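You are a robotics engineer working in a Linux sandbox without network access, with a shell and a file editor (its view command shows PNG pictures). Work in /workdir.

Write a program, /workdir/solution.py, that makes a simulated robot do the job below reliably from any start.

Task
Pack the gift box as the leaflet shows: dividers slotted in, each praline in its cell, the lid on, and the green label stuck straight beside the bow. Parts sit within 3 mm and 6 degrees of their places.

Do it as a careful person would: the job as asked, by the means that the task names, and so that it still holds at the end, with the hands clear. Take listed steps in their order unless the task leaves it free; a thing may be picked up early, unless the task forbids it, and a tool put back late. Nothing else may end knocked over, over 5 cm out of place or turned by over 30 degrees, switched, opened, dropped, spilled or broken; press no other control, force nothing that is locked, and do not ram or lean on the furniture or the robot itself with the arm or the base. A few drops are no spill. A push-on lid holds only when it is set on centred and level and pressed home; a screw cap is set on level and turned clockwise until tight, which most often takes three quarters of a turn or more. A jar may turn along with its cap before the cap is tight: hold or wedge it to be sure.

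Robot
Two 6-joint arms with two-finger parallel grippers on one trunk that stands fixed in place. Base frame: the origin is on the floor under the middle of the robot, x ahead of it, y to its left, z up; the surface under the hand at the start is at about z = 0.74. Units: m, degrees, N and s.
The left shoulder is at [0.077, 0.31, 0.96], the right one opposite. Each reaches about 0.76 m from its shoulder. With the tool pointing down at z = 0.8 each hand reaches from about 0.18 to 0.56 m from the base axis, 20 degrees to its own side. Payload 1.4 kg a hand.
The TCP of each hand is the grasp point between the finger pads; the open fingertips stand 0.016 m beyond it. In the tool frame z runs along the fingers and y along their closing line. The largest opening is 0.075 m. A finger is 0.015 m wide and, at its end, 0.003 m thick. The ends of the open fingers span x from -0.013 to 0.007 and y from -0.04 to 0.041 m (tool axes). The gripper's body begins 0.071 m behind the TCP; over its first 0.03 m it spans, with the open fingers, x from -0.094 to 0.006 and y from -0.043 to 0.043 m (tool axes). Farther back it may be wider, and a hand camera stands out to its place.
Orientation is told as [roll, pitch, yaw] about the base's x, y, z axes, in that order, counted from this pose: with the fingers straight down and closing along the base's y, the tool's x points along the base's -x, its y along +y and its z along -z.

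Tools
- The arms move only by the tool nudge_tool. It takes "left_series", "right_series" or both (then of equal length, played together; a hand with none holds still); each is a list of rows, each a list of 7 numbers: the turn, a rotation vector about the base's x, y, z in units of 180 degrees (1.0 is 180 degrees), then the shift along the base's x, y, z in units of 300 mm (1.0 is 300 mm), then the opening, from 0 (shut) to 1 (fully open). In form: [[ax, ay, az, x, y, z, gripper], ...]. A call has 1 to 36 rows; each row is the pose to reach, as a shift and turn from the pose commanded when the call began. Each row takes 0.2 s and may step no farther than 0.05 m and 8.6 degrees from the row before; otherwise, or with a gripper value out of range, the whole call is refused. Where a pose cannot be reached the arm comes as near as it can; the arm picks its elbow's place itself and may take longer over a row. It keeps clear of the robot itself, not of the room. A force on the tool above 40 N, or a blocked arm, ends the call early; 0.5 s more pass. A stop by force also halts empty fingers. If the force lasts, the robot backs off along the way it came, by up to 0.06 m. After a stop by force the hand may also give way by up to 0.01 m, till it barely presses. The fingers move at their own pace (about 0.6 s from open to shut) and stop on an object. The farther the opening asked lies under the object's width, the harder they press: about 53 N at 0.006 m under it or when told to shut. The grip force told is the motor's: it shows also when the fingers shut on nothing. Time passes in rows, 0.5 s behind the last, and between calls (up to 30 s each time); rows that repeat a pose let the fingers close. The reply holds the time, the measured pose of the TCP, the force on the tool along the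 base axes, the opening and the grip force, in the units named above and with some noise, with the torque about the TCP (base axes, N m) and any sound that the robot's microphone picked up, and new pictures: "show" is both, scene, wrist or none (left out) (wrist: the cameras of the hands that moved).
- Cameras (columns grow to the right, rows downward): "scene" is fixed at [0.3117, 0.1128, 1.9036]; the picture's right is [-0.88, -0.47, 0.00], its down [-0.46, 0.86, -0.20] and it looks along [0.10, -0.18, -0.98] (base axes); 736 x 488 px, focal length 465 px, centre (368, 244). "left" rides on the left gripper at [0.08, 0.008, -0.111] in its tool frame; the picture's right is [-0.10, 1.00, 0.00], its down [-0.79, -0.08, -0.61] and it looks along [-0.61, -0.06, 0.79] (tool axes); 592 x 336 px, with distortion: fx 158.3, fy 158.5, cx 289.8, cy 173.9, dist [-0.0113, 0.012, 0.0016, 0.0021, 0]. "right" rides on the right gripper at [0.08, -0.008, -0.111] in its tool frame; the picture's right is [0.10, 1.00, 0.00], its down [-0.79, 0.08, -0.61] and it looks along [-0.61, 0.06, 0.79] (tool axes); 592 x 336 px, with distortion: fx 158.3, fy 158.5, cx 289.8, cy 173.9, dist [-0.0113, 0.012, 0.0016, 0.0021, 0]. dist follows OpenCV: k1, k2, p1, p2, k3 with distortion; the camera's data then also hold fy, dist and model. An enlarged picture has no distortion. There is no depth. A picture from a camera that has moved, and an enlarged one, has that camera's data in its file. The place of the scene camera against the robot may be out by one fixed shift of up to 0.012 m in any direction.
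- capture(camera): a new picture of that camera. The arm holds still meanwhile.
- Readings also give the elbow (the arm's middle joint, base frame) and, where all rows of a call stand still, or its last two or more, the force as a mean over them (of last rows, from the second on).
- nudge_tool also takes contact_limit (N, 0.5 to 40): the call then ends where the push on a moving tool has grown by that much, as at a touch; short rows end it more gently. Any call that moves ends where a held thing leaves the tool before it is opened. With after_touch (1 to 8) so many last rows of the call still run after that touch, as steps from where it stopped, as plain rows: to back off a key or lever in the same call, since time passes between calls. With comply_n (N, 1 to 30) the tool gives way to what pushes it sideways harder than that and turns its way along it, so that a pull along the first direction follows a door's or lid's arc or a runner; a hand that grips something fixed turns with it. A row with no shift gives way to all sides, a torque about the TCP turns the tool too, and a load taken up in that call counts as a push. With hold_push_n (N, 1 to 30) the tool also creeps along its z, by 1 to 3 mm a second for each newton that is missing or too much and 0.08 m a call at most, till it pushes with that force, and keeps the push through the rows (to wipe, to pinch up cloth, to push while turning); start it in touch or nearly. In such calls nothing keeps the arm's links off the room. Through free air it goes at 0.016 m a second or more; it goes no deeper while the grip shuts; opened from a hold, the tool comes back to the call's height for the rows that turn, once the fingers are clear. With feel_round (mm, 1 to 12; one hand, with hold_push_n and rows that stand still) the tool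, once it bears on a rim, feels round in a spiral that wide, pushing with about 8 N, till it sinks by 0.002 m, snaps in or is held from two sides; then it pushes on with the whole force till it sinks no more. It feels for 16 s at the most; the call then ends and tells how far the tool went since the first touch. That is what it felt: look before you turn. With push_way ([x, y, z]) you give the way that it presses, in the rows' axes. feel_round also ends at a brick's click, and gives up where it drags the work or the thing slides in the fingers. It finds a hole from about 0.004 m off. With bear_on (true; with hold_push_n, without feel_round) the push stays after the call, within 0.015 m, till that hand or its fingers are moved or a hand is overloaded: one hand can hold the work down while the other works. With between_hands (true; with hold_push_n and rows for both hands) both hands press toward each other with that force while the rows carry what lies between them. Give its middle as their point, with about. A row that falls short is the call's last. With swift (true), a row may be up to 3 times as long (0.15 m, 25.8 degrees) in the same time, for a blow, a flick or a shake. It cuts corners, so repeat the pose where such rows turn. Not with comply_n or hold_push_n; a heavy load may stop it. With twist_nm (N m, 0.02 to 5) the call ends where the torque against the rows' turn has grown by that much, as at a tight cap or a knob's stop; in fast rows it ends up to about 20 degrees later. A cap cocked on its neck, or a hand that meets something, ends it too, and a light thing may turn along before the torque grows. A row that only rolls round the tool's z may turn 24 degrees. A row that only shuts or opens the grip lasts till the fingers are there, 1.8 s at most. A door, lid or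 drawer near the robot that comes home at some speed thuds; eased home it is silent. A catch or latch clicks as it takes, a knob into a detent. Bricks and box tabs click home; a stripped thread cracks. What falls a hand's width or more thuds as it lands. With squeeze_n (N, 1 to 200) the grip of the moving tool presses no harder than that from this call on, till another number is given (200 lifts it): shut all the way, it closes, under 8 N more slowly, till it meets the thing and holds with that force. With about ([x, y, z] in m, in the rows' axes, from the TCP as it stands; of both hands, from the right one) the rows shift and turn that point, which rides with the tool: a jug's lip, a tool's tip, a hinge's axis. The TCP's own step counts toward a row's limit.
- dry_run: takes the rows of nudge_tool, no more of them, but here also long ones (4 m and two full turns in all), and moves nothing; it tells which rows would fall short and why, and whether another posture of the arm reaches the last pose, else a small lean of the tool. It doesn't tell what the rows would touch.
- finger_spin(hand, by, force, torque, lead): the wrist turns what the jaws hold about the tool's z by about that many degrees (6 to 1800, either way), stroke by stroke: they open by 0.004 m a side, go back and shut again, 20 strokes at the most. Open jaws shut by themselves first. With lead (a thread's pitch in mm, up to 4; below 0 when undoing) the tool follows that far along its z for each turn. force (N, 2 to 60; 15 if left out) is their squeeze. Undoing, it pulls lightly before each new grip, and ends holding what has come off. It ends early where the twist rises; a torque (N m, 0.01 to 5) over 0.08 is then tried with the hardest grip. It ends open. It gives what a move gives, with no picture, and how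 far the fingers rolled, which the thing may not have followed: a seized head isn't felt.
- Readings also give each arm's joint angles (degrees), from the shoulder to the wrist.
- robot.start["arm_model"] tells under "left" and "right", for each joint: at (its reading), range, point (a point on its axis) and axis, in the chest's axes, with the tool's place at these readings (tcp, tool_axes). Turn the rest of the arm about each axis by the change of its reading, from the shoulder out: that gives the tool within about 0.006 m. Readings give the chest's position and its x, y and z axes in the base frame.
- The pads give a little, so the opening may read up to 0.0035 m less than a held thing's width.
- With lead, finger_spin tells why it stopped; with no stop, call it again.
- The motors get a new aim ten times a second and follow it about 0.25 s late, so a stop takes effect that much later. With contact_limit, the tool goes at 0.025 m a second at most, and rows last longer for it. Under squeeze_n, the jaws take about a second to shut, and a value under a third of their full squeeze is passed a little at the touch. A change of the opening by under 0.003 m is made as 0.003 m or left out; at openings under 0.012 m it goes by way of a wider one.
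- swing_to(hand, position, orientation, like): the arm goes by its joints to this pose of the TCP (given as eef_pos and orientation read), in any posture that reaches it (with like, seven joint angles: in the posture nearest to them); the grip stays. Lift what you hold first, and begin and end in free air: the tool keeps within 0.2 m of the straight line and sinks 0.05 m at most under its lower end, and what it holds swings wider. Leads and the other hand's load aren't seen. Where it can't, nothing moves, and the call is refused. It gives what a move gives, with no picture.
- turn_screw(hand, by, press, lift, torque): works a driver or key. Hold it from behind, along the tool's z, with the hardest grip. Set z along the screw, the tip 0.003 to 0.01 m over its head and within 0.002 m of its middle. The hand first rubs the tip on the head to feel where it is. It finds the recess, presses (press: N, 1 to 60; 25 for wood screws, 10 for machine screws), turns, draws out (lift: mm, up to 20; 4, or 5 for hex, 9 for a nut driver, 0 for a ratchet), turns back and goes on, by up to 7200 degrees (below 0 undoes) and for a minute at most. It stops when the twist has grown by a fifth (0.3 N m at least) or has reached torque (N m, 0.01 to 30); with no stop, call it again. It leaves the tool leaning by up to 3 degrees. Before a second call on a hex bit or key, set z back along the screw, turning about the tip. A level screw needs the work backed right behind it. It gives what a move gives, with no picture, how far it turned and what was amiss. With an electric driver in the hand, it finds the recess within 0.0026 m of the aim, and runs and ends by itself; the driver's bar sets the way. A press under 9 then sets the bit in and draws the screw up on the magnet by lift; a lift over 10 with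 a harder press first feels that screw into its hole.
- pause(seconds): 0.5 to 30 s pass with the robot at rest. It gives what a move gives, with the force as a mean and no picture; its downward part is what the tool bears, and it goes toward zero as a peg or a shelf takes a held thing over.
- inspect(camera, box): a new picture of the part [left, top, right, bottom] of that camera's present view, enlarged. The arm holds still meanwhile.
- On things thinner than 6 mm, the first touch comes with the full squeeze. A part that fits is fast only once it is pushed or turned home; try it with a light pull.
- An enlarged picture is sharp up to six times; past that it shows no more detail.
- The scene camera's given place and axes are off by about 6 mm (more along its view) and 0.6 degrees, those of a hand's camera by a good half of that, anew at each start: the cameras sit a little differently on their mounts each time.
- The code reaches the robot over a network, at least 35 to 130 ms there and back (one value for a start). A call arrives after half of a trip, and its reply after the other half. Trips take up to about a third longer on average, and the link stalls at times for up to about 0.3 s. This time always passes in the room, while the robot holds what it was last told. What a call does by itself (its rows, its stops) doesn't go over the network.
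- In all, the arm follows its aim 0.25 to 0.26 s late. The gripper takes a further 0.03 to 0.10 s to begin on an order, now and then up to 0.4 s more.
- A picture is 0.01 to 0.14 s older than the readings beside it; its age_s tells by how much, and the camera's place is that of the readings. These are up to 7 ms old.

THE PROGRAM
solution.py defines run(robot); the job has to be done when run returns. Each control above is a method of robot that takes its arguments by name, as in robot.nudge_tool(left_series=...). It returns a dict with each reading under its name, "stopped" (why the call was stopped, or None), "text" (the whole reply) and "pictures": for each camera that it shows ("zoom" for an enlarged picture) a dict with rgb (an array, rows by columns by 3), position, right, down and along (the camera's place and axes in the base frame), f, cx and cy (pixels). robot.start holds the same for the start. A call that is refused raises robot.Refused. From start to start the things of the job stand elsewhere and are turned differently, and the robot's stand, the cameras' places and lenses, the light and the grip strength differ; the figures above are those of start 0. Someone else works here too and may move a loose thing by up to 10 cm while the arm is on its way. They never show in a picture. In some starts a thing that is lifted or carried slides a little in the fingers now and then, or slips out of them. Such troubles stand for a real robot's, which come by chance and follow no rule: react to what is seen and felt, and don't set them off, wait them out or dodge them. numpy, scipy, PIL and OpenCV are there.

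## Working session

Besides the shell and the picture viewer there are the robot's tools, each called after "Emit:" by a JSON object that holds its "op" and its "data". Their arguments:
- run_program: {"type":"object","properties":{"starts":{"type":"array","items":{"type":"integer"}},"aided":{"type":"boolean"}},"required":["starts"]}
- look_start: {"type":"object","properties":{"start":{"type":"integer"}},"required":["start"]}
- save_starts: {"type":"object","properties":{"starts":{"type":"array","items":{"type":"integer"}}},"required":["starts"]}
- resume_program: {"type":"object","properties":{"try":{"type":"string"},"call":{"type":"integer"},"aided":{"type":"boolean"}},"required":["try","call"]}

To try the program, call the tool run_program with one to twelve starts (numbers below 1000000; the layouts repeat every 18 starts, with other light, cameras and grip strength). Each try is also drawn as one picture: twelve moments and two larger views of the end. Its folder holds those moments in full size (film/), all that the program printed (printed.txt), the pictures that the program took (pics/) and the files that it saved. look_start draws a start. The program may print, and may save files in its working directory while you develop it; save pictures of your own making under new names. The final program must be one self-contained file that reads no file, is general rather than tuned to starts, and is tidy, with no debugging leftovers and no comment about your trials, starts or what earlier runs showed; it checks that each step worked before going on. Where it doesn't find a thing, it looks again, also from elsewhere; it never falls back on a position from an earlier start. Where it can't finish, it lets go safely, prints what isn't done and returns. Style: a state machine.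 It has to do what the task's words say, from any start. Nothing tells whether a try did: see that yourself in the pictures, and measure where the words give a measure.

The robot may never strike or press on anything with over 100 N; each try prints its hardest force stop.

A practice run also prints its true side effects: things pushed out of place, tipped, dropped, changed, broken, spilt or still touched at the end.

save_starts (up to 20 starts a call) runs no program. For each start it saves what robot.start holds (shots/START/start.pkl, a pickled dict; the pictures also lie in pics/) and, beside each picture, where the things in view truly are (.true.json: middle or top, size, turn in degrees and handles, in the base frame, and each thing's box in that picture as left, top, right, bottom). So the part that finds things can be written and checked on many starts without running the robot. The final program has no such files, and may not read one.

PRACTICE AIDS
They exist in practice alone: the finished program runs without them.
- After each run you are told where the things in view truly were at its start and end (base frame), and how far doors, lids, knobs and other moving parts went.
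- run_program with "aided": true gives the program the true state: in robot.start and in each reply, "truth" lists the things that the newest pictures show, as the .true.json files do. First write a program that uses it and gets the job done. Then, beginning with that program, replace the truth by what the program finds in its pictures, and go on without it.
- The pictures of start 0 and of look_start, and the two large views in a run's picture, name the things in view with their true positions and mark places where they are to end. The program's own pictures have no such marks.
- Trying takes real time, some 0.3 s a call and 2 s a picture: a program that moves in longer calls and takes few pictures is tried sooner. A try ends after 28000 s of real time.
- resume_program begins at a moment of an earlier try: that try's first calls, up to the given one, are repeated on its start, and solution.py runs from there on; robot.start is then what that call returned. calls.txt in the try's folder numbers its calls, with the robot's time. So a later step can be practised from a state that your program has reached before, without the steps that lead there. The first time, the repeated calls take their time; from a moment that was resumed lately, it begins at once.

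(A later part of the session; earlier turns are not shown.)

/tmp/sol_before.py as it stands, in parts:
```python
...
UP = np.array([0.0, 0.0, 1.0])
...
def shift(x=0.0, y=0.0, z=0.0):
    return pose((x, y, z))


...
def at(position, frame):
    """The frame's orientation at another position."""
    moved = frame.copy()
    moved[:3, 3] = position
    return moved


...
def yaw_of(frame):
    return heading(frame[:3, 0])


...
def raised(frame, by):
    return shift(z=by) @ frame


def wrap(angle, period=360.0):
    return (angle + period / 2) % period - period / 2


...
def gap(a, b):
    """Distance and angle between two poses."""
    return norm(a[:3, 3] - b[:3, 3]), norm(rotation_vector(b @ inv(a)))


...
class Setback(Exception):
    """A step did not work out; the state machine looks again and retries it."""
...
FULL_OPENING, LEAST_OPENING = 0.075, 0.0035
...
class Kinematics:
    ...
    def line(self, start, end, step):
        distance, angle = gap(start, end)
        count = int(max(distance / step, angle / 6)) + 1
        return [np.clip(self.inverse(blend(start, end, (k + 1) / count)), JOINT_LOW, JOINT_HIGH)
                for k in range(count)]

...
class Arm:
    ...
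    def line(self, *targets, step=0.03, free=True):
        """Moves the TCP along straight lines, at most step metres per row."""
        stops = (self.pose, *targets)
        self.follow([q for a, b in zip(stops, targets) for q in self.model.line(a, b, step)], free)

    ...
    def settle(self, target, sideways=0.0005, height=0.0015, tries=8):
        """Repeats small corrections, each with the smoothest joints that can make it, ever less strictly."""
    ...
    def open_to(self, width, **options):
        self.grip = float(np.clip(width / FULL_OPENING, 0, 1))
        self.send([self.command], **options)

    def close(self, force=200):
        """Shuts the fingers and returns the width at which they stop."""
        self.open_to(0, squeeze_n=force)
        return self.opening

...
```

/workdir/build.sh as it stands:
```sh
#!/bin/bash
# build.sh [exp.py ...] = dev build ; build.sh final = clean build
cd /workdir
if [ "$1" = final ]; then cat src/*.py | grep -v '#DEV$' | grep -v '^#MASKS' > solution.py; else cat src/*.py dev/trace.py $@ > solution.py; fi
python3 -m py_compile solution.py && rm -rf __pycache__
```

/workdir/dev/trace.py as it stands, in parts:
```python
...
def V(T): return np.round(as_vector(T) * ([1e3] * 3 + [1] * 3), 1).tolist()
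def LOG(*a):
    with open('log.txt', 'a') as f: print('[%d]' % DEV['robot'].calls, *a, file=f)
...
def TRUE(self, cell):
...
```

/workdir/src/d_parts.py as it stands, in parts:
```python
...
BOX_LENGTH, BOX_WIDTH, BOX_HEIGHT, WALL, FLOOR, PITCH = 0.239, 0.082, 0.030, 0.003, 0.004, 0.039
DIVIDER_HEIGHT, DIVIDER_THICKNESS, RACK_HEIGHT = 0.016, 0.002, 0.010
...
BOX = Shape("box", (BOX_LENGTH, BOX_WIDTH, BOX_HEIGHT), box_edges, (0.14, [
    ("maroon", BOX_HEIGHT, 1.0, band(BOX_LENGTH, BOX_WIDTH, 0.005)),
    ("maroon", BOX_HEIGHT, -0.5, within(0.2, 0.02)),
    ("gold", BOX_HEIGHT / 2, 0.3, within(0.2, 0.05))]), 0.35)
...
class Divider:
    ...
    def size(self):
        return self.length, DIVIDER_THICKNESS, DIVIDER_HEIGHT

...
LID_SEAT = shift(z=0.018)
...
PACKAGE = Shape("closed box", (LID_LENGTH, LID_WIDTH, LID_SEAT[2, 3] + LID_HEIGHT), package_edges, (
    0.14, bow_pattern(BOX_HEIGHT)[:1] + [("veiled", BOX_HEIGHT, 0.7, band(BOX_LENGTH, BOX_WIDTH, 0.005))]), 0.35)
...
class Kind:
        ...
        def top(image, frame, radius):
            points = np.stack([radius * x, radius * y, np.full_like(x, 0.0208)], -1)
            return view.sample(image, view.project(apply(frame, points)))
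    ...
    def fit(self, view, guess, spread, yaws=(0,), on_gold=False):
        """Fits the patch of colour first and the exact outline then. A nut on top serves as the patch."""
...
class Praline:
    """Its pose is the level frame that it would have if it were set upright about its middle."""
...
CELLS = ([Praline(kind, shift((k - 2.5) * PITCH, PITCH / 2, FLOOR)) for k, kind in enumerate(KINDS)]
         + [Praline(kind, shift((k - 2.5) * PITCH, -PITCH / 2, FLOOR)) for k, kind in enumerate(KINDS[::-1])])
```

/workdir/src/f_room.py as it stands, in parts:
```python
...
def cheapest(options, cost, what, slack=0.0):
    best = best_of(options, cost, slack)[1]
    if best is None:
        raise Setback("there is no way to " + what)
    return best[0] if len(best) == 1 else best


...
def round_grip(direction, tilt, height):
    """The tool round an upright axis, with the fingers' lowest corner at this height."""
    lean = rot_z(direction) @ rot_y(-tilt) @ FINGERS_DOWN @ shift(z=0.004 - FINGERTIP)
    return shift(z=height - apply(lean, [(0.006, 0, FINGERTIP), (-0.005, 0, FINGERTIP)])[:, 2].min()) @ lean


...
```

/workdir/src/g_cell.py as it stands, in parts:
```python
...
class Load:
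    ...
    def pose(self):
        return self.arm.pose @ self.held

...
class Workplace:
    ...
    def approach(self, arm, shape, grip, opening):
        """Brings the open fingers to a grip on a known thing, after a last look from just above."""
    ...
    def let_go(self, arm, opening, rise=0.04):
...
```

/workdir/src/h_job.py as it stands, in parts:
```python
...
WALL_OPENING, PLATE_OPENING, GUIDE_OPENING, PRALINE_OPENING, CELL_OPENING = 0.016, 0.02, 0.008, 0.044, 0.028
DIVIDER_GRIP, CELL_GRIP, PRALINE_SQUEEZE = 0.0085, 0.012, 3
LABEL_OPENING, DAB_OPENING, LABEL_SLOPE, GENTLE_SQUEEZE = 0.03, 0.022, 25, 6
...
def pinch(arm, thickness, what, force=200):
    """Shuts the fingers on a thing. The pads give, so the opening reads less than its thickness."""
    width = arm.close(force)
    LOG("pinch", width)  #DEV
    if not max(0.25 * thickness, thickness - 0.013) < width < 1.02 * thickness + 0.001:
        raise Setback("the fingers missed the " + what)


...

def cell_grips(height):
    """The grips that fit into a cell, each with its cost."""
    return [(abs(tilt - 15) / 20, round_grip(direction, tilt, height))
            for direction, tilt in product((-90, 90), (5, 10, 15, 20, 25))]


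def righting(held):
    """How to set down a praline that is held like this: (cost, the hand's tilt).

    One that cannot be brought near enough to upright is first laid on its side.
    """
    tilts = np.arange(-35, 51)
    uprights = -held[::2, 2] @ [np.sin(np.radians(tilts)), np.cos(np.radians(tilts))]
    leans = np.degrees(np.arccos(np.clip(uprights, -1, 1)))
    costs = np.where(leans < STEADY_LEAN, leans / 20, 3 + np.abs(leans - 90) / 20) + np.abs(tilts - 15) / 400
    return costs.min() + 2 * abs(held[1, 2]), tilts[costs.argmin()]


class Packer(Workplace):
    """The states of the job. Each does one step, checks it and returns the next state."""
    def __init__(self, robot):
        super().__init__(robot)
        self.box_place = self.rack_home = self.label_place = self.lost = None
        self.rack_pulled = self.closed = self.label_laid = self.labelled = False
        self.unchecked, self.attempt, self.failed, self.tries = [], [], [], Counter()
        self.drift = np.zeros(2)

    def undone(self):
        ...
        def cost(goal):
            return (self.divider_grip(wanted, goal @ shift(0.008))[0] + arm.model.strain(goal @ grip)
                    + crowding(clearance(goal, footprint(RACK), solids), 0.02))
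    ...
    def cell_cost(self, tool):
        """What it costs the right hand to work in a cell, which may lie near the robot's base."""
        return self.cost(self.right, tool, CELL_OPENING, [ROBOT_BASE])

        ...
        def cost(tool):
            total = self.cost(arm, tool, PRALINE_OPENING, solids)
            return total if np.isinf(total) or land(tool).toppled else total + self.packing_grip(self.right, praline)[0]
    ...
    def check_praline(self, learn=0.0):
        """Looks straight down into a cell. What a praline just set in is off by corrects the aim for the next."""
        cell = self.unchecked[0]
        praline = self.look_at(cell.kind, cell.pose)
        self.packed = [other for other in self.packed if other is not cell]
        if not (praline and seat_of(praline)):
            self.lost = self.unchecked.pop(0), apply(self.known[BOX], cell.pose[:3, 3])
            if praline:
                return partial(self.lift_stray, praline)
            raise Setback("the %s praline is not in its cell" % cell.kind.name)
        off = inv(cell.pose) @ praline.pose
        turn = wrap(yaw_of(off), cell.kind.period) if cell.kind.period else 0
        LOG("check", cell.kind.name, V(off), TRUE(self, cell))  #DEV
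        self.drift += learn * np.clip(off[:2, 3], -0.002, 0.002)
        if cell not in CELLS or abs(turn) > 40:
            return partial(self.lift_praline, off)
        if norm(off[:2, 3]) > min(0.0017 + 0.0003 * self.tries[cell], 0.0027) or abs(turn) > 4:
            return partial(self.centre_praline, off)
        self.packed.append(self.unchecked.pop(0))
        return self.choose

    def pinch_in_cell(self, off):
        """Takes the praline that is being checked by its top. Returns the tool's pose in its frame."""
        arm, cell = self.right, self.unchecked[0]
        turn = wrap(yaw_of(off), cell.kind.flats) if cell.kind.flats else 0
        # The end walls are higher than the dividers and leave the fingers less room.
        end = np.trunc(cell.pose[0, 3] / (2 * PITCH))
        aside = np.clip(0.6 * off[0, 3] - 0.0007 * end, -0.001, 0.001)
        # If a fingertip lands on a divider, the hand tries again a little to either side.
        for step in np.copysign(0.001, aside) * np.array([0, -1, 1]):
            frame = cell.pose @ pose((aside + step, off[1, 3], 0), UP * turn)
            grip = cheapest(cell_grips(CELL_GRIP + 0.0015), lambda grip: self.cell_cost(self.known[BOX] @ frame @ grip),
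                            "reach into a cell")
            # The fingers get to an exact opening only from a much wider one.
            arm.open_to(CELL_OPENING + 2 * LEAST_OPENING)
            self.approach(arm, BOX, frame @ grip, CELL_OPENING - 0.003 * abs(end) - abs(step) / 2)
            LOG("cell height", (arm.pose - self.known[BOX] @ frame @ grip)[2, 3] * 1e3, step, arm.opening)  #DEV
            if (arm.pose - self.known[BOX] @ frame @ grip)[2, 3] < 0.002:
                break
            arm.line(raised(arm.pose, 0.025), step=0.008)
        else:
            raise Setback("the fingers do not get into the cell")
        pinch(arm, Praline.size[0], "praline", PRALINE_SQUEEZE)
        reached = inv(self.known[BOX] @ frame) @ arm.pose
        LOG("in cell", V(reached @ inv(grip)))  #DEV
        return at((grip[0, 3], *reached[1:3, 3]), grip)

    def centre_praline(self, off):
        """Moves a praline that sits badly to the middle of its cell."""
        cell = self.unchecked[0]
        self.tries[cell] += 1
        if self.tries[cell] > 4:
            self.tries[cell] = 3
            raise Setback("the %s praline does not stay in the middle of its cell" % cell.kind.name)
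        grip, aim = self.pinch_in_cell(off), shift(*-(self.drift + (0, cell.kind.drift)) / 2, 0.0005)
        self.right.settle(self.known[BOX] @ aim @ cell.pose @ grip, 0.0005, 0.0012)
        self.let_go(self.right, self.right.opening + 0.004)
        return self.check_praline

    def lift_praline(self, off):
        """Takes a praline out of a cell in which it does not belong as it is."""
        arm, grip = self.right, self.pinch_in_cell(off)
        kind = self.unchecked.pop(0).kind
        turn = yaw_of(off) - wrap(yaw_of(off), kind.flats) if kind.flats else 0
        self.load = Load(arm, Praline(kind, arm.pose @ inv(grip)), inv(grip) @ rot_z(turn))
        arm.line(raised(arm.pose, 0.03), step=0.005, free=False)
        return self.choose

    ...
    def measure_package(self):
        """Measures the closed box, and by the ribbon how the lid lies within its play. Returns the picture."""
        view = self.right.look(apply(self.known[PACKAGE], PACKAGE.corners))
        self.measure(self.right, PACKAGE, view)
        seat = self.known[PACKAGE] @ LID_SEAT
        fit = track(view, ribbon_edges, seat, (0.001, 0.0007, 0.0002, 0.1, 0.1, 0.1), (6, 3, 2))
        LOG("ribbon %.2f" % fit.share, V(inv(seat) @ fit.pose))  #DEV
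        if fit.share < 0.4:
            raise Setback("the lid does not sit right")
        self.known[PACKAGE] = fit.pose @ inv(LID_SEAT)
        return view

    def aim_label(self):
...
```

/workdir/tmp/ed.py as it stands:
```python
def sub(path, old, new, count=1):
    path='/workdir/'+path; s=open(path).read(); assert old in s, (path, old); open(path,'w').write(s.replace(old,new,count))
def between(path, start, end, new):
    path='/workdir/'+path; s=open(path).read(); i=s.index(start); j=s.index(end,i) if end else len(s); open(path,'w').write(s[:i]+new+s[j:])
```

```bash
cd /workdir && cat dev/exp_pinch.py; echo ------; cat dev/exp_cell.py; echo ------; grep -n "def round_grip" -A14 src/*.py; grep -n "^KINDS" -B2 -A22 src/d_parts.py; grep -n "^FLOOR\|FLOOR *=\|FLOOR,\|^TABLE\|LEAST_OPENING *=\|LEAST_OPENING,\|FINGERTIP" src/[a-f]*.py | head; grep -n "class Kind" -A16 src/d_parts.py
```

```text
def run(robot):
    robot = WATCH(robot)
    lines = open('/workdir/dev/variants.txt').read().split('\n'); open('/workdir/dev/variants.txt', 'w').write('\n'.join(lines[1:]))
    dx, dz, mode = lines[0].split(); dx, dz = float(dx) / 1e3, float(dz) / 1e3
    r = dict(robot.start); r["pictures"] = {n: robot.capture(camera=n)["pictures"][n] for n in ("left", "right")}
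    left, right = Arm(robot, r, "left"), Arm(robot, r, "right")
    P = left.pose; h = P[:3, 2] * (1, 1, 0); h /= norm(h); left.grip = 0.03 / FULL_OPENING
    def say(w):
        d = (left.pose - P)[:3, 3] * 1e3
        LOG(w, "dx %.1f dz %.1f" % (d @ h, d[2]), left.opening, r["left_ft_force"], r["left_finger_force"])
    tip = apply(left.reading, (0, 0, 0.012))
    eye = right.facing(tip, 70) @ shift(0.035, 0, -0.16)
    while np.isinf(right.model.strain(eye)): eye = eye @ shift(z=-0.01)
    right.swing(resting_pose(right)); right.swing(eye)
    left.anchor(); target = pose(h * dx + UP * dz) @ P
    left.line(target @ shift(z=-0.012), step=0.005); left.line(target, step=0.005); left.settle(target, 0.001, 0.001, 6)
    say("variant " + lines[0])
    def shot(): right.look(tip + cuboid(0.04, 0.04, 0.02), 0.005)
    shot()
    try:
        if mode != 'fast': left.close(GENTLE_SQUEEZE); say("gentle")
        left.close(); say("full"); shot()
        left.line(raised(left.pose, 0.03), step=0.003, free=False); say("raised")
    except Setback as e: LOG("SETBACK", e)
    tip = tip + UP * 0.025; shot()
------
def take_praline(self): return None
Packer.take_praline = take_praline
------
src/f_room.py:97:def round_grip(direction, tilt, height):
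src/f_room.py-98-    """The tool round an upright axis, with the fingers' lowest corner at this height."""
src/f_room.py-99-    lean = rot_z(direction) @ rot_y(-tilt) @ FINGERS_DOWN @ shift(z=0.004 - FINGERTIP)
src/f_room.py-100-    return shift(z=height - apply(lean, [(0.006, 0, FINGERTIP), (-0.005, 0, FINGERTIP)])[:, 2].min()) @ lean
src/f_room.py-101-
src/f_room.py-102-
src/f_room.py-103-def hook_grip(direction, tilt, roll, beyond):
src/f_room.py-104-    """The shut fingers, lying flat, with their tips this far beyond a praline's axis and just under its top."""
src/f_room.py-105-    return rot_z(direction) @ shift(beyond, 0, 0.016) @ rot_y(-tilt) @ rot_z(roll) @ FINGERS_DOWN @ shift(z=-FINGERTIP)
288-
289-
290:KINDS = (Kind("dark dome", "dark", DOME * 0.989, drift=0.0003),
291-         Kind("white nut", "ivory", turned(((12.8, 0), (13.5, 16.2), (12.3, 18))), nut=True),
292-         Kind("square milk", "milk", rounded_block(0.0247, 0.02, 0.002), 90, 180),
293-         Kind("pink fluted", "pink", DOME, roughness=0.0008, drift=0.0009),
294-         Kind("green pistachio", "green", turned(((14.6, 0), (14.6, 16.5), (11.75, 20.6)), 6), 60, 60),
295-         Kind("red dome", "red", DOME * 0.984, drift=0.0006))
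296-
297-
298-@dataclass(eq=False)
299-class Praline:
300-    """Its pose is the level frame that it would have if it were set upright about its middle."""
301-    kind: Kind
302-    pose: np.ndarray = None
303-    lean: np.ndarray = field(default_factory=lambda: np.eye(4))
304-    staged: bool = False
305-    size = (0.029, 0.029, 0.022)
306-
307-    def lay(self, frame):
308-        """Takes over the true frame of the praline."""
309-        tip = unit(np.cross(frame[:3, 2], UP)) * tilt_of(frame)
310-        self.pose = level(at(apply(frame, MIDDLE[:3, 3]), pose(turn=tip) @ frame)) @ inv(MIDDLE)
311-        self.lean = inv(self.pose) @ frame if tilt_of(frame) > 7 else np.eye(4)
312-        return self
src/b_arm.py:5:FULL_OPENING, LEAST_OPENING = 0.075, 0.0035
src/b_arm.py:6:FINGERTIP = 0.016
src/b_arm.py:8:FINGER_SECTIONS = np.array([(FINGERTIP, -0.005, 0.003), (-0.009, -0.029, 0.008),
src/d_parts.py:5:TABLE = 0.74
src/d_parts.py:6:BOX_LENGTH, BOX_WIDTH, BOX_HEIGHT, WALL, FLOOR, PITCH = 0.239, 0.082, 0.030, 0.003, 0.004, 0.039
src/d_parts.py:54:    corners = np.array([(0.006, y, -0.02), (0.006, y, FINGERTIP), (-0.005, y, FINGERTIP), (-0.029, y, -0.009)])
src/d_parts.py:73:        rows = side(a, b, UP * FLOOR, out)
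src/e_calib.py:5:TABLE_HUE = (0.02, -0.15)
src/e_calib.py:6:FINGERTIPS = np.array([(0.006, y, z) for y in (-0.045, 0.045) for z in (0.016, -0.012)])
src/e_calib.py:11:    view = arm.look(apply(arm.pose, FINGERTIPS))
192:class Kind:
193-    """A kind of praline. It has flats every `flats` degrees and looks the same every `period`.
194-
195-    When it is let go in a cell, it comes to rest by `drift` nearer to the hand's camera than it seemed.
196-    """
197-    name: str
198-    colour: str
199-    body: np.ndarray
200-    flats: float = 0
201-    period: float = 0
202-    roughness: float = 0.0003
203-    drift: float = 0.0012
204-    nut: bool = False
205-
206-    @property
207-    def spot_height(self):
208-        return 0.021 if self.nut else 0.012
```

```bash
cd /workdir && cat dev/trace.py | head -120; for r in 081 088; do echo $r; cat runs/${r}_start*/log.txt | grep -c "cell height"; cat runs/${r}_start*/log.txt | grep "cell height" | awk '{print $(NF-2), $(NF-1), $NF}' | tr '\n' ';' | cut -c1-1500; done
```

```text
# ---- dev only
import pickle, time, os, io
np.set_printoptions(precision=2, suppress=True, linewidth=200)
VIEWS = []; COUNT = [0]; DEV = {}
def NOTE_VIEW(view, picture, gains):
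    view.index = DEV['robot'].calls
    pickle.dump(dict(pic={k: v for k, v in picture.items()}, camera=view.camera, tool=view.tool, opening=view.opening, gains=gains), open('v%03d.pkl' % view.index, 'wb'))
def TRACE(view, points, found, misses, seen):
    im = view.rgb[:, :, ::-1].clip(0,255).astype(np.uint8).copy()
    for q, m in zip(found, misses): im[int(round(q[1])), int(round(q[0]))] = (0, 255, 0) if abs(m) < .9 else (255, 0, 255)
    COUNT[0] += 1; cv2.imwrite('t%03d_%03d.jpg' % (view.index, COUNT[0]), im, [1, 93])
def V(T): return np.round(as_vector(T) * ([1e3] * 3 + [1] * 3), 1).tolist()
def LOG(*a):
    with open('log.txt', 'a') as f: print('[%d]' % DEV['robot'].calls, *a, file=f)
class WATCH:
    def __init__(self, robot): self.inner, self.calls, self.start, self.Refused = robot, 0, robot.start, robot.Refused; DEV['robot'] = self
    def __getattr__(self, name):
        def call(**k):
            self.calls += 1; r = getattr(self.inner, name)(**k)
            if r.get('stopped'): LOG('STOPPED', r['stopped'])
            if r.get('truth'): DEV['truth'] = r['truth']; pickle.dump((self.calls, r['truth']), open('truth.pkl', 'ab'))
            for line in r['text'].splitlines():
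                if not line.startswith(('time_s', 'left_', 'right_', 'chest', 'left joints allow', 'right joints allow', 'taken')) and name != 'inspect': LOG('TEXT', line[:200])
            return r
        return call
def FIXED():
    d = {k: v for k, v in globals().items() if isinstance(v, (Shape, Divider))}
    d.update({'K%d' % i: v for i, v in enumerate(KINDS)}); d.update({'C%d' % i: v for i, v in enumerate(CELLS)}); d.update({'S%d' % i: v for i, v in enumerate(SHORT_DIVIDERS)})
    d.update({k: v for k, v in globals().items() if isinstance(v, type) and v.__module__ == Shape.__module__}); d['robot'] = DEV['robot']
    return d
def CHECKPOINT(robot, job, state):
    ids = {id(v): k for k, v in FIXED().items()}
    class P(pickle.Pickler):
        def persistent_id(self, o): return ids.get(id(o))
    name = getattr(state, 'func', state).__name__
    DEV['state'] = name; DEV.setdefault('visits', Counter())[name] += 1
    LOG('STATE', name, job.left.readings.get('time_s'), round(time.time() - DEV.setdefault('t0', time.time())))
    with open('ck%03d.pkl' % robot.calls, 'wb') as f: P(f, 2).dump((job, name, robot.calls))
def RESUME(robot, job, state):
    if not os.path.exists('/workdir/dev/resume.txt') or robot.start.get('time_s') == 0: return job, state
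    fixed = FIXED()
    class U(pickle.Unpickler):
        def persistent_load(self, k): return fixed[k]
    path, *name = min((l.split() for l in open('/workdir/dev/resume.txt') if l.strip()), key=lambda l: abs(U(open(l[0], 'rb')).load()[0].left.readings['time_s'] - robot.start['time_s']))
    old, was, robot.calls = U(open(path, 'rb')).load()
    old.left.readings.update({k: v for k, v in robot.start.items() if k.startswith(('left_', 'right_', 'time'))})
    for k, v in job.__dict__.items(): old.__dict__.setdefault(k, v)
    return old, getattr(old, name[0] if name else was)
def SHOT(arm, points, border=.01): return arm.look(points, border)
def SCENE(job, P, size):
    r = DEV['robot']
    if 'scene' not in DEV: DEV['scene'] = View(r.capture(camera='scene')['pictures']['scene'])
    v = DEV['scene']; u = v.project(P); w = max(30, .65 * size * v.focal / norm(P - v.camera[:3, 3])); u = np.clip(u, [w, w * .663], v.size - [w, w * .663])
    p = r.inspect(camera='scene', box=[int(x) for x in (u[0] - w, u[1] - w * .663, u[0] + w, u[1] + w * .663)])['pictures']['zoom']
    cv2.imwrite('s%03d.png' % r.calls, p['rgb'][:, :, ::-1])
def FINAL(self):
    SCENE(self, self.known[PACKAGE][:3, 3], .25)
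def TRUE(self, cell):
    t = DEV.get('truth')
    if not t: return ''
    box = [x for x in t if x['name'] == 'praline box']
    if not box: return ''
    pts = [x['centre'] for x in t if 'divider' in x['name'] or x['name'] == 'praline box']
    yaw = box[0]['yaw']; yaw += 180 * (abs(wrap(yaw - yaw_of(self.known[BOX]))) > 90)
    if abs(wrap(yaw - yaw_of(self.known[BOX]))) < 1: yaw += np.clip(wrap(yaw_of(self.known[BOX]) - yaw), -.5, .5)
    B = pose(np.mean(pts, 0) if len(pts) == 7 else box[0]['centre'], UP * yaw) @ cell.pose
    for x in t:
        p = apply(inv(B), x['centre'])
        if cell.kind.name in x['name'] and norm(p[:2]) < .02: return 'TRUE', (p[:2] * 1e3).round(1).tolist(), x['tilt'], round(wrap(x['yaw'] - yaw, 90 if cell.kind.flats == 90 else 60))
    return ''
081
0
088
15
1.1475876867218515 0.0 0.0236;-0.7290838813039935 0.0 0.0255;-1.0648950698364246 0.0 0.0255;3.0253214894829794 0.0 0.025;-0.7269366524306209 -0.001 0.025;-1.5945380558465283 0.0 0.0251;-1.1982317070351467 0.0 0.0285;-0.2845954281170959 -0.0 0.0278;0.07113761412258501 0.0 0.0246;-0.288268604089148 0.0 0.0251;0.585158827153931 0.0 0.0277;1.061766904492445 0.0 0.0286;-0.18526290127651723 0.0 0.024;-0.20120205207019293 0.0 0.0246;0.5397666339611584 0.0 0.0288;
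```

```bash
cd /workdir && cp -r src keep/src_089 && cp solution.py keep/final_089.py && grep -n "def cell_cost" -A4 src/h_job.py && grep -n "^DOME" -A2 src/d_parts.py && sed -n 501,586p src/h_job.py && cat tmp/ed.py && for s in 562 563 564; do grep "STATE take_lid" runs/088_start$s/log.txt; done
```

```text
378:    def cell_cost(self, tool):
379-        """What it costs the right hand to work in a cell, which may lie near the robot's base."""
380-        return self.cost(self.right, tool, CELL_OPENING, [ROBOT_BASE])
381-
382-    def open_cells(self):
184:DOME = turned(((13.5, 0), (13.5, 11), (12.4, 16), (9.3, 19.8), (4.5, 21.7), (1, 22)))
185-NUT = turned(((5.3, 17.5), (5.3, 19.6), (3, 21.6)))
186-MIDDLE = shift(z=0.01)
    def look_down(self, frame, height):
        """Brings the right camera straight over a place in the box, and measures the box."""
        arm, solids = self.right, self.solids()
        leans = [(abs(tilt + 15) / 20, rot_z(turn) @ rot_y(-tilt) @ FINGERS_DOWN)
                 for turn, tilt in product((-110, -90, -70, 70, 90, 110), range(-20, 6, 5))]
        tools = [(cost, frame @ pose(UP * height - apply(lean, arm.mount[:3, 3])) @ lean) for cost, lean in leans]
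        above = cheapest(tools, lambda tool: self.cost(arm, self.known[BOX] @ tool, CELL_OPENING, solids),
                         "look into the box")
        self.hover(arm, BOX, lambda: self.known[BOX] @ above)

    def look_at(self, kind, place):
        """Looks straight down at a place in the box. Returns a praline that shows there, in the box's frame."""
        self.look_down(place, 0.165)
        frame = self.known[BOX] @ place
        view = self.right.look(apply(frame, cuboid(*Praline.size)), 0.018)
        fit = kind.locate(view, frame[:3, 3], [frame[2, 3]], yaw_of(frame), True)
        for _, point in kind.spots(view, around(frame[:3, 3], 0.02)) if fit.share < 0.6 else ():
            other = kind.locate(view, point, frame[2, 3] + np.array([0, 0.016, 0.024]), yaw_of(frame))
            fit = other if other.share > fit.share else fit
        LOG("look at", kind.name, "%.2f t%d" % (fit.share, tilt_of(fit.pose)), V(inv(frame) @ fit.pose))  #DEV
        return Praline(kind).lay(inv(self.known[BOX]) @ fit.pose) if fit.share > 0.5 else None

    def search_box(self, kinds):
        """Looks for a stray praline of these kinds in the cells and on top of them. Returns the next state."""
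        self.right.grip = 1.0
        self.look_down(np.eye(4), 0.21)
        box = self.known[BOX]
        view = self.right.look(apply(box, BOX.corners), 0.03)
        floor = cuboid(0.01, 0.01, 0.0)
        taken = [cell.pose for cell in CELLS if cell not in self.packed
                 and view.sample(view.mask("gold"), view.project(apply(box @ cell.pose, floor))[None]).mean() < 0.5]
        for kind in kinds:
            sighted = [shift(*apply(inv(box), point)[:2], FLOOR)
                       for _, point in kind.spots(view, around(box[:3, 3], 0.13))]
            known = taken + [cell.pose for cell in self.packed if cell.kind is kind]
            for place in taken + [place for place in sighted if all(gap(place, other)[0] > 0.012 for other in known)
                                  and (np.abs(place[:2, 3]) < np.array(BOX.size[:2]) / 2 + 0.005).all()]:
                stray = self.look_at(kind, place)
                cell = stray and seat_of(stray)
                if stray and not cell:
                    return partial(self.lift_stray, stray)
                if cell and cell not in self.packed:
                    self.unchecked.append(cell if cell.kind is kind else Praline(kind, cell.pose))
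                    self.lost = None
                    return self.choose
        return None

    def search_praline(self):
        """Looks for missing pralines: in the box, where one was lost, and then all over the table."""
        def count():
            return sum(praline.kind in wanted for praline in self.loose + self.packed)
        wanted = [self.lost[0].kind] if self.lost else list(self.open_cells())
        before, state = count(), self.search_box(wanted)
        if state:
            return state
        for point in ([self.lost[1]] if self.lost else []) + list(LOOKOUTS[Praline]):
            self.note_pralines(self.overview(self.arm_for(point), point))
            if count() > before:
                self.lost = None
                return self.choose
        self.lost = None
        raise Setback("a praline is not to be seen")

    def lift_stray(self, stray):
        """Takes a praline out of the box that has toppled or lies on top of the others."""
        arm, solids, place, frame = self.right, self.solids(), stray.pose, self.known[BOX] @ stray.pose
        body, options = apply(stray.lean, stray.kind.body), []
        for direction in np.r_[stray.directions(0), np.arange(0, 360, 90) - yaw_of(place)]:
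            across = body @ rot_z(direction)[:3, 1]
            for tilt, height, margin, slide in product((0, 15), np.arange(0.004, 0.017, 0.003),
                                                       (0.001, 0.002, 0.004, 0.007), (0, -0.004, 0.004)):
                missed = np.ptp(across) - np.ptp(across[body[:, 2] > height + 0.001])
                grip = rot_z(direction) @ shift(slide, (across.min() + across.max()) / 2) @ round_grip(0, tilt, height)
                options.append(((np.ptp(across) + height + abs(slide)) / 0.008 + missed / 0.001 + 0.002 / margin,
                                grip, np.ptp(across) + 2 * margin))
        grip, opening = cheapest(options, lambda grip, opening: self.cell_cost(frame @ grip) + crowding(
            clearance(frame @ grip, hand_spheres(opening), solids) + 0.001, 0.003), "get a praline out of the box")
        LOG("stray", V(place), V(grip), opening)  #DEV
        self.approach(arm, BOX, place @ grip, opening)
        stray.pose = self.known[BOX] @ place
        self.grasp(arm, stray, grip)
        self.lost = None
        self.unchecked += [cell for cell in self.packed
                           if gap(cell.pose, place)[0] < 0.036 and cell not in self.unchecked]
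        arm.line(raised(arm.pose, 0.03), step=0.005, free=False)
        return self.choose
def sub(path, old, new, count=1):
    path='/workdir/'+path; s=open(path).read(); assert old in s, (path, old); open(path,'w').write(s.replace(old,new,count))
def between(path, start, end, new):
    path='/workdir/'+path; s=open(path).read(); i=s.index(start); j=s.index(end,i) if end else len(s); open(path,'w').write(s[:i]+new+s[j:])
[634] STATE take_lid 1321.5 1299
[652] STATE take_lid 1328.4 1245
[662] STATE take_lid 1368.0 1287
```

```bash
cd /workdir && python3 - <<'E'
exec(open('tmp/ed.py').read())
between('src/h_job.py', '    def pinch_in_cell(self, off):', '    def centre_praline(self, off):', '''    def pinch_in_cell(self, off, firm=False):
        """Takes the praline that is being checked by its top. Returns the tool's pose in its frame."""
        arm, cell = self.right, self.unchecked[0]
        turn = wrap(yaw_of(off), cell.kind.flats) if cell.kind.flats else 0
        # The end walls are higher than the dividers and leave the fingers less room.
        end = np.trunc(cell.pose[0, 3] / (2 * PITCH))
        aside = np.clip(0.6 * off[0, 3] - 0.0007 * end, -0.001, 0.001)
        # If a fingertip lands on a divider, the hand tries again a little to either side.
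        ways = [(aside + step, CELL_GRIP + 0.0015, CELL_OPENING - 0.003 * abs(end) - abs(step) / 2)
                for step in np.copysign(0.001, aside) * np.array([0, -1, 1])]
        if not firm and (end == 0 or end * off[0, 3] < -CELL_PLAY):
            # A praline near a divider leaves a finger no room, but can be slid by the part that stands above it.
            ways = ways[:int(abs(off[0, 3]) < CELL_PLAY)] + [(off[0, 3], DIVIDER_HEIGHT + 0.001, CELL_OPENING + 0.004)]
        for side, height, opening in ways:
            frame = cell.pose @ pose((side, off[1, 3], 0), UP * turn)
            grip = cheapest(cell_grips(height), lambda grip: self.cell_cost(self.known[BOX] @ frame @ grip),
                            "reach into a cell")
            self.unchecked += [other for other in self.packed
                               if gap(other.pose, frame)[0] < PITCH - 0.004 and other not in self.unchecked]
            # The fingers get to an exact opening only from a much wider one.
            arm.open_to(opening + 2 * LEAST_OPENING)
            self.approach(arm, BOX, frame @ grip, opening)
            LOG("cell height", (arm.pose - self.known[BOX] @ frame @ grip)[2, 3] * 1e3, side, height, arm.opening, TRUE(self, cell))  #DEV
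            if (arm.pose - self.known[BOX] @ frame @ grip)[2, 3] < 0.002:
                break
            arm.line(raised(arm.pose, 0.025), step=0.008)
        else:
            raise Setback("the fingers do not get into the cell")
        pinch(arm, Praline.size[0], "praline", PRALINE_SQUEEZE)
        reached = inv(self.known[BOX] @ frame) @ arm.pose
        LOG("in cell", V(reached @ inv(grip)))  #DEV
        return at((grip[0, 3], *reached[1:3, 3]), grip)

''')
sub('src/h_job.py', 'arm, grip = self.right, self.pinch_in_cell(off)', 'arm, grip = self.right, self.pinch_in_cell(off, firm=True)')
sub('src/h_job.py', '''        if cell not in CELLS or abs(turn) > 40:
            return partial(self.lift_praline, off)
''', '''        if (cell not in CELLS or abs(turn) > 40) and abs(off[0, 3]) < CELL_PLAY + 0.0005 * self.tries[cell]:
            return partial(self.lift_praline, off)
''')
sub('src/h_job.py', 'DIVIDER_GRIP, CELL_GRIP, PRALINE_SQUEEZE = 0.0085, 0.012, 3', 'DIVIDER_GRIP, CELL_GRIP, CELL_PLAY, PRALINE_SQUEEZE = 0.0085, 0.012, 0.002, 3')
sub('src/h_job.py', '''        self.drift = np.zeros(2)
''', '''        self.drift, self.lid_play = np.zeros(2), np.eye(4)
''')
sub('src/h_job.py', '''        """Measures the closed box, and by the ribbon how the lid lies within its play. Returns the picture."""''',
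 '''        """Measures the closed box and, unless the ribbon is hidden, the lid within its play. Returns the picture."""''')
sub('src/h_job.py', '''        if fit.share < 0.4:
            raise Setback("the lid does not sit right")
        self.known[PACKAGE] = fit.pose @ inv(LID_SEAT)
        return view
''', '''        if fit.share > 0.4:
            self.lid_play = inv(self.known[PACKAGE]) @ fit.pose @ inv(LID_SEAT)
        self.known[PACKAGE] = self.known[PACKAGE] @ self.lid_play
        return view
''')
E
cat > dev/exp_shove.py <<'E'


def take_lid(self):
    """Experiment: displaces packed pralines on purpose."""
    if 'plan' not in DEV:
        DEV['plan'] = [(2, 6.5, 0), (1, -5.5, 0), (4, 6, 1.5), (3, -5.5, 0), (9, -6.5, -2.5), (10, 5.5, 0), (7, -6, 0), (8, 5, -2), (0, 5, 0), (11, -5, 0)]
    if not DEV['plan']: return None
    k, dx, dy = DEV['plan'].pop(0)
    cell, arm = CELLS[k], self.right
    self.packed = [c for c in self.packed if c is not cell]; self.unchecked.append(cell); self.tries[cell] = 0
    grip = cheapest(cell_grips(DIVIDER_HEIGHT + 0.001), lambda grip: self.cell_cost(self.known[BOX] @ cell.pose @ grip), "x")
    arm.open_to(0.039); self.approach(arm, BOX, cell.pose @ grip, 0.028 if k in (0, 11) else 0.032)
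    w = arm.close(3)
    arm.settle(self.known[BOX] @ cell.pose @ shift(dx / 1e3, dy / 1e3) @ grip, 0.0005, 0.0012, 4)
    self.let_go(arm, arm.opening + 0.004)
    LOG("DISPLACED", k, cell.kind.name, dx, dy, w)
    return self.check_praline
Packer.take_lid = take_lid
E
./build.sh dev/exp_shove.py && echo "/workdir/runs/088_start562/ck634.pkl" > dev/resume.txt
```

```text
(no output)
```

Emit:
{"op": "resume_program", "data": {"try": "088_start562", "call": 634, "aided": true}}

```text
start 562: the program ran to its end; ended at 1626 s after 162 calls; force stops 0; side effects: none; picture: runs/090_start562/film.png
truly, at the start (base frame, m): praline box middle [0.536, -0.131, 0.756], turned 92.0 degrees; long divider middle [0.512, -0.485, 0.752], turned -114.0 degrees; short divider middle [0.477, -0.36, 0.752], turned -24.0 degrees; short divider middle [0.457, -0.406, 0.752], turned -24.0 degrees; short divider middle [0.436, -0.451, 0.752], turned -24.0 degrees; short divider middle [0.416, -0.497, 0.752], turned -24.0 degrees; short divider middle [0.396, -0.543, 0.752], turned -24.0 degrees; dark dome praline middle [0.415, 0.138, 0.751], turned 0.0 degrees; dark dome praline middle [0.433, -0.02, 0.751], turned -58.0 degrees; white nut praline middle [0.789, 0.172, 0.749], turned -41.0 degrees; white nut praline middle [0.66, 0.181, 0.754], turned 38.0 degrees; square milk praline middle [0.418, 0.275, 0.75], turned 101.0 degrees; square milk praline middle [0.52, 0.194, 0.755], turned -121.0 degrees; pink fluted praline middle [0.595, 0.102, 0.756], turned -90.0 degrees; pink fluted praline middle [0.595, 0.045, 0.756], turned -90.0 degrees; green pistachio praline middle [0.715, 0.138, 0.75], turned -19.0 degrees
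truly, at the end (base frame, m): praline box middle [0.365, -0.161, 0.756], turned -30.0 degrees; long divider middle [0.365, -0.161, 0.753], turned -30.0 degrees; short divider middle [0.433, -0.199, 0.753], turned 60.0 degrees; short divider middle [0.399, -0.18, 0.753], turned 60.0 degrees; short divider middle [0.365, -0.161, 0.753], turned 60.0 degrees; short divider middle [0.331, -0.142, 0.752], turned 60.0 degrees; short divider middle [0.297, -0.122, 0.752], turned 60.0 degrees; dark dome praline middle [0.439, -0.22, 0.756], turned -20.0 degrees; dark dome praline middle [0.29, -0.101, 0.755], turned -42.0 degrees; white nut praline middle [0.323, -0.12, 0.753], turned -102.0 degrees; white nut praline middle [0.412, -0.205, 0.754], turned 5.0 degrees; square milk praline middle [0.374, -0.182, 0.755], turned -30.0 degrees; square milk praline middle [0.356, -0.14, 0.755], turned 150.0 degrees; pink fluted praline middle [0.339, -0.166, 0.755], turned -104.0 degrees; pink fluted praline middle [0.39, -0.158, 0.756], turned -106.0 degrees; green pistachio praline middle [0.424, -0.175, 0.755], turned -90.0 degrees
Giving up: the white nut praline does not stay in the middle of its cell
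Not done: pack a white nut praline, put the lid on, stick the label on
```

```bash
cd /workdir && grep -v "settle\|measure box\|TEXT" runs/090_start562/log.txt | cut -c1-170 | head -90
```

```text
[634] STATE take_lid 1321.7 0
[646] opened 0.024 0.0279
[647] DISPLACED 2 square milk 6.5 0 0.024
[647] STATE check_praline 1341.2 21
[650] look at square milk 0.99 t5 [6.5, -0.1, 0.1, 5.1, -0.9, 0.0]
[650] check square milk [6.4, -1.0, 0.1, 0.0, 0.0, 0.0] ('TRUE', [6.4, -1.6], 0, 0)
[650] STATE centre_praline 1348.6 27
[655] cell height 0.787143696149295 0.006384957628412468 0.017 0.032 ('TRUE', [6.5, -1.6], 0, 0)
[656] pinch 0.0236
[656] in cell [0.9, 0.2, 0.9, 0.1, -0.1, -0.1]
[660] opened 0.0236 0.0277
[661] STATE check_praline 1370.4 44
[664] look at square milk 0.90 t0 [-0.9, -1.2, 0.8, 0.3, 1.2, 179.8]
[664] check square milk [-0.9, -1.1, 0.8, 0.0, 0.0, 179.8] ('TRUE', [-0.4, -0.8], 0, 0)
[664] STATE choose 1377.8 49
[664] STATE check_praline 1377.8 49
[667] look at pink fluted 1.00 t0 [-1.2, 0.4, 0.5, -0.9, 0.3, -0.0]
[667] check pink fluted [-1.1, 0.5, 0.5, 0.0, 0.0, -0.0] ('TRUE', [-0.9, 0.6], 0, -15)
[667] STATE choose 1380.6 52
[667] STATE take_lid 1380.6 52
[675] STOPPED stopped in row 4 (right hand): the held thing left the tool; the commanded pose is now the measured one
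[675] SETBACK stopped in row 4 (right hand): the held thing left the tool; the commanded pose is now the measured one
[675] STATE recover 1397.4 66
[680] STATE choose 1404.2 74
[680] STATE check_praline 1404.2 74
[683] look at white nut 0.77 t0 [-6.1, -3.5, 0.3, -0.7, 0.1, -0.0]
[683] check white nut [-6.1, -3.3, 0.3, 0.0, 0.0, -0.0] ('TRUE', [-5.9, -3.7], 0, -24)
[683] STATE centre_praline 1411.6 80
[688] cell height 0.9688630809708831 -0.006065706695119605 0.017 0.0326 ('TRUE', [-5.8, -3.5], 0, -24)
[689] pinch 0.023
[689] in cell [-0.2, -0.1, 1.1, 0.0, -0.1, -0.0]
[690] STOPPED stopped in row 4 (right hand): the held thing left the tool; the commanded pose is now the measured one
[690] SETBACK stopped in row 4 (right hand): the held thing left the tool; the commanded pose is now the measured one
[690] STATE recover 1426.4 92
[695] STATE choose 1433.2 101
[695] STATE check_praline 1433.2 101
[698] look at white nut 0.98 t0 [-5.4, -3.6, 3.9, 0.7, -1.5, -180.0]
[698] check white nut [-5.5, -3.4, 3.9, 0.0, 0.0, -180.0] ('TRUE', [-6.0, -3.8], 0, -25)
[698] STATE centre_praline 1440.6 106
[705] cell height 0.10221220208705972 -0.0054936648649654 0.017 0.032 ('TRUE', [-5.1, -3.0], 0, -25)
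[706] pinch 0.0226
[706] in cell [0.2, 0.0, 0.8, 0.3, -0.1, -0.1]
[707] STOPPED stopped in row 4 (right hand): the held thing left the tool; the commanded pose is now the measured one
[707] SETBACK stopped in row 4 (right hand): the held thing left the tool; the commanded pose is now the measured one
[707] STATE recover 1458.7 124
[712] STATE choose 1465.8 133
[712] STATE check_praline 1465.8 133
[715] look at white nut 0.81 t0 [-4.6, -4.7, -1.5, -0.9, 0.1, -0.0]
[715] check white nut [-4.6, -4.5, -1.5, 0.0, 0.0, 0.0] ('TRUE', [-4.1, -4.9], 0, -25)
[715] STATE centre_praline 1473.2 139
[723] cell height 1.0312197435088377 -0.004618734052355994 0.017 0.032 ('TRUE', [-4.1, -4.8], 0, -25)
[724] pinch 0.0
[724] SETBACK the fingers missed the praline
[724] STATE recover 1493.2 156
[729] STATE choose 1500.0 164
[729] STATE check_praline 1500.0 164
[732] look at white nut 0.84 t0 [-6.2, -4.8, -1.1, -0.9, 0.0, -0.0]
[732] check white nut [-6.2, -4.7, -1.1, 0.0, 0.0, 0.0] ('TRUE', [-5.6, -4.5], 0, -25)
[732] STATE centre_praline 1507.4 170
[739] cell height -0.12574814732002615 -0.006236745984059822 0.017 0.032 ('TRUE', [-5.5, -4.4], 0, -25)
[740] pinch 0.0
[740] SETBACK the fingers missed the praline
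[740] STATE recover 1525.3 188
[745] STATE choose 1532.4 196
[745] STATE check_praline 1532.4 196
[748] look at white nut 0.95 t1 [-5.5, -4.8, 4.2, 2.7, -0.6, -180.0]
[748] check white nut [-5.8, -4.7, 4.2, 0.0, 0.0, -180.0] ('TRUE', [-5.5, -4.3], 0, -25)
[748] STATE centre_praline 1539.8 202
[748] SETBACK the white nut praline does not stay in the middle of its cell
[748] STATE recover 1539.8 202
[752] STATE choose 1546.0 207
[752] STATE check_praline 1546.0 207
[755] look at white nut 0.97 t0 [-5.9, -4.7, 4.5, 0.8, -0.9, -180.0]
[755] check white nut [-6.0, -4.6, 4.5, 0.0, 0.0, -180.0] ('TRUE', [-5.5, -4.2], 0, -25)
[755] STATE centre_praline 1548.2 209
[763] cell height 0.9356679212514374 -0.005998824043407194 0.017 0.032 ('TRUE', [-5.5, -4.2], 0, -25)
[764] pinch 0.0226
[764] in cell [-0.4, -0.1, 0.9, 0.1, 0.1, -0.1]
[765] STOPPED stopped in row 4 (right hand): the held thing left the tool; the commanded pose is now the measured one
[765] SETBACK stopped in row 4 (right hand): the held thing left the tool; the commanded pose is now the measured one
[765] STATE recover 1568.0 228
[770] STATE choose 1575.1 239
[770] STATE check_praline 1575.1 239
[773] look at white nut 0.94 t0 [-5.4, -4.8, 4.1, 0.2, -0.8, -180.0]
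[773] check white nut [-5.5, -4.7, 4.1, 0.0, 0.0, -180.0] ('TRUE', [-5.0, -5.2], 0, -25)
[773] STATE centre_praline 1582.5 245
[773] SETBACK the white nut praline does not stay in the middle of its cell
[773] STATE recover 1582.5 245
[777] STATE choose 1588.9 249
[777] STATE check_praline 1588.9 249
```

```bash
cd /workdir && python3 - <<'E'
exec(open('tmp/ed.py').read())
between('src/h_job.py', '    def pinch_in_cell(self, off, firm=False):', '    def centre_praline(self, off):', '''    def dip_into_cell(self, frame, opening, rise=0.0, tilt=15):
        """Lowers the open fingers round a praline's frame in the box, but for this rise. Returns the grip."""
        grip = cheapest(cell_grips(CELL_GRIP + 0.0015, tilt),
                        lambda grip: self.cell_cost(self.known[BOX] @ frame @ grip), "reach into a cell")
        # The fingers get to an exact opening only from a much wider one.
        self.right.open_to(opening + 2 * LEAST_OPENING)
        self.approach(self.right, BOX, raised(frame @ grip, rise), opening)
        return grip

    def sweep_into_cell(self, frame, opening, side):
        """Comes in sideways, just over the dividers, and so pushes off a praline that leaves a finger no room."""
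        arm, rise, wider = self.right, DIVIDER_HEIGHT - CELL_GRIP - 0.0013, opening + 0.004
        reach = max(min(abs(side), 0.0055) + 0.014 - wider / 2, 0)
        grip = self.dip_into_cell(frame @ shift(np.copysign(reach, side)), wider, rise, 0)
        LOG("sweep from", V(inv(self.known[BOX] @ frame @ grip) @ arm.pose), arm.opening)  #DEV
        arm.open_to(opening)
        arm.settle(raised(self.known[BOX] @ frame @ grip, rise), 0.0005, 0.0012, 3)
        LOG("swept", V(inv(self.known[BOX] @ frame @ grip) @ arm.pose), arm.opening)  #DEV
        arm.settle(self.known[BOX] @ frame @ grip, 0.001, 0.001, 2)
        return grip

    def pinch_in_cell(self, off, may_sweep):
        """Takes the praline that is being checked by its top. Returns the tool's pose in its frame."""
        arm, cell, side = self.right, self.unchecked[0], off[0, 3]
        turn = wrap(yaw_of(off), cell.kind.flats) if cell.kind.flats else 0
        # The end walls are higher than the dividers and leave the fingers less room.
        end = np.trunc(cell.pose[0, 3] / (2 * PITCH))
        aside, opening = np.clip(0.6 * side - 0.0007 * end, -0.001, 0.001), CELL_OPENING - 0.003 * abs(end)
        # If a fingertip lands on something, the hand tries again sideways, or else a little to either side.
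        ways = [(aside + step, partial(self.dip_into_cell, opening=opening - abs(step) / 2))
                for step in np.copysign(0.001, aside) * np.array([0, -1, 1])]
        if may_sweep and (end == 0 or end * side < -CELL_PLAY):
            sweep = -0.0007 * end, partial(self.sweep_into_cell, opening=opening, side=side)
            ways = [ways[0], sweep] if abs(side) < CELL_PLAY else [sweep]
        for middle, way in ways:
            frame = cell.pose @ pose((middle, off[1, 3], 0), UP * turn)
            grip = way(frame)
            LOG("cell height", (arm.pose - self.known[BOX] @ frame @ grip)[2, 3] * 1e3, middle, arm.opening, TRUE(self, cell))  #DEV
            if (arm.pose - self.known[BOX] @ frame @ grip)[2, 3] < 0.002:
                break
            arm.line(raised(arm.pose, 0.025), step=0.008)
        else:
            raise Setback("the fingers do not get into the cell")
        pinch(arm, Praline.size[0], "praline", PRALINE_SQUEEZE)
        reached = inv(self.known[BOX] @ frame) @ arm.pose
        LOG("in cell", V(reached @ inv(grip)))  #DEV
        return at((grip[0, 3], *reached[1:3, 3]), grip)

''')
sub('src/h_job.py', 'self.pinch_in_cell(off, firm=True)', 'self.pinch_in_cell(off, may_sweep=False)')
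sub('src/h_job.py', 'grip, aim = self.pinch_in_cell(off), shift(*-(self.drift + (0, cell.kind.drift)) / 2, 0.0005)', '''grip = self.pinch_in_cell(off, may_sweep=True)
        aim = shift(*-(self.drift + (0, cell.kind.drift)) / 2, 0.0005)''')
between('src/h_job.py', 'def cell_grips(height):', 'def righting', '''def cell_grips(height, best_tilt=15):
    """The grips that fit into a cell, each with its cost."""
    return [(abs(tilt - best_tilt) / 20, round_grip(direction, tilt, height))
            for direction, tilt in product((-90, 90), range(max(best_tilt - 10, 0), best_tilt + 11, 5))]


''')
E
cat > dev/exp_shove.py <<'E'


def take_lid(self):
    """Experiment: displaces packed pralines on purpose."""
    if 'plan' not in DEV:
        DEV['plan'] = [(1, -5.5, 0), (2, 6.5, -2), (4, 6, 1.5), (10, 5.5, 0), (0, 5, 0), (3, -5.5, 0)]
    if not DEV['plan'] or time.time() - DEV['t0'] > 330: return None
    k, dx, dy = DEV['plan'].pop(0)
    cell, arm = CELLS[k], self.right
    self.packed = [c for c in self.packed if c is not cell]; self.unchecked.append(cell); self.tries[cell] = 0
    grip = self.dip_into_cell(cell.pose, 0.028 if k in (0, 11) else 0.032, 0.003, 0)
    arm.settle(raised(self.known[BOX] @ cell.pose @ shift(np.sign(dx) * (abs(dx) / 1e3 + (.0015 if k in (0, 11) else .0035)), dy / 1e3) @ grip, .003), 0.0005, 0.0012, 3)
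    arm.line(raised(arm.pose, 0.03), step=.008)
    LOG("DISPLACED", k, cell.kind.name, dx, dy)
    return self.check_praline
Packer.take_lid = take_lid
ATTEMPTS = 5
E
grep -n "cell_grips" src/*.py; ./build.sh dev/exp_shove.py
```

```text
src/h_job.py:41:def cell_grips(height, best_tilt=15):
src/h_job.py:430:        for cost, grip in cell_grips(CELL_GRIP) if not praline.toppled else ():
src/h_job.py:673:        grip = cheapest(cell_grips(CELL_GRIP + 0.0015, tilt),
```

Emit:
{"op": "resume_program", "data": {"try": "088_start562", "call": 634, "aided": true}}

```text
start 562: the program ran to its end; ended at 1668 s after 192 calls; force stops 0; side effects: none; picture: runs/091_start562/film.png
truly, at the start (base frame, m): praline box middle [0.536, -0.131, 0.756], turned 92.0 degrees; long divider middle [0.512, -0.485, 0.752], turned -114.0 degrees; short divider middle [0.477, -0.36, 0.752], turned -24.0 degrees; short divider middle [0.457, -0.406, 0.752], turned -24.0 degrees; short divider middle [0.436, -0.451, 0.752], turned -24.0 degrees; short divider middle [0.416, -0.497, 0.752], turned -24.0 degrees; short divider middle [0.396, -0.543, 0.752], turned -24.0 degrees; dark dome praline middle [0.415, 0.138, 0.751], turned 0.0 degrees; dark dome praline middle [0.433, -0.02, 0.751], turned -58.0 degrees; white nut praline middle [0.789, 0.172, 0.749], turned -41.0 degrees; white nut praline middle [0.66, 0.181, 0.754], turned 38.0 degrees; square milk praline middle [0.418, 0.275, 0.75], turned 101.0 degrees; square milk praline middle [0.52, 0.194, 0.755], turned -121.0 degrees; pink fluted praline middle [0.595, 0.102, 0.756], turned -90.0 degrees; pink fluted praline middle [0.595, 0.045, 0.756], turned -90.0 degrees; green pistachio praline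 middle [0.715, 0.138, 0.75], turned -19.0 degrees
truly, at the end (base frame, m): praline box middle [0.365, -0.162, 0.756], turned -30.0 degrees; long divider middle [0.365, -0.162, 0.753], turned -30.0 degrees; short divider middle [0.434, -0.201, 0.753], turned 60.0 degrees; short divider middle [0.399, -0.182, 0.753], turned 60.0 degrees; short divider middle [0.365, -0.162, 0.753], turned 60.0 degrees; short divider middle [0.331, -0.143, 0.752], turned 60.0 degrees; short divider middle [0.298, -0.123, 0.752], turned 60.0 degrees; dark dome praline middle [0.439, -0.228, 0.756], turned -21.0 degrees; dark dome praline middle [0.29, -0.096, 0.755], turned -42.0 degrees; white nut praline middle [0.324, -0.117, 0.753], turned -104.0 degrees; white nut praline middle [0.406, -0.208, 0.754], turned 8.0 degrees; square milk praline middle [0.375, -0.19, 0.755], turned -30.0 degrees; square milk praline middle [0.359, -0.135, 0.755], turned 150.0 degrees; pink fluted praline middle [0.339, -0.169, 0.755], turned -107.0 degrees; pink fluted praline middle [0.392, -0.155, 0.756], turned -106.0 degrees; green pistachio praline middle [0.425, -0.173, 0.755], turned -90.0 degrees
Not done: put the lid on, stick the label on
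```

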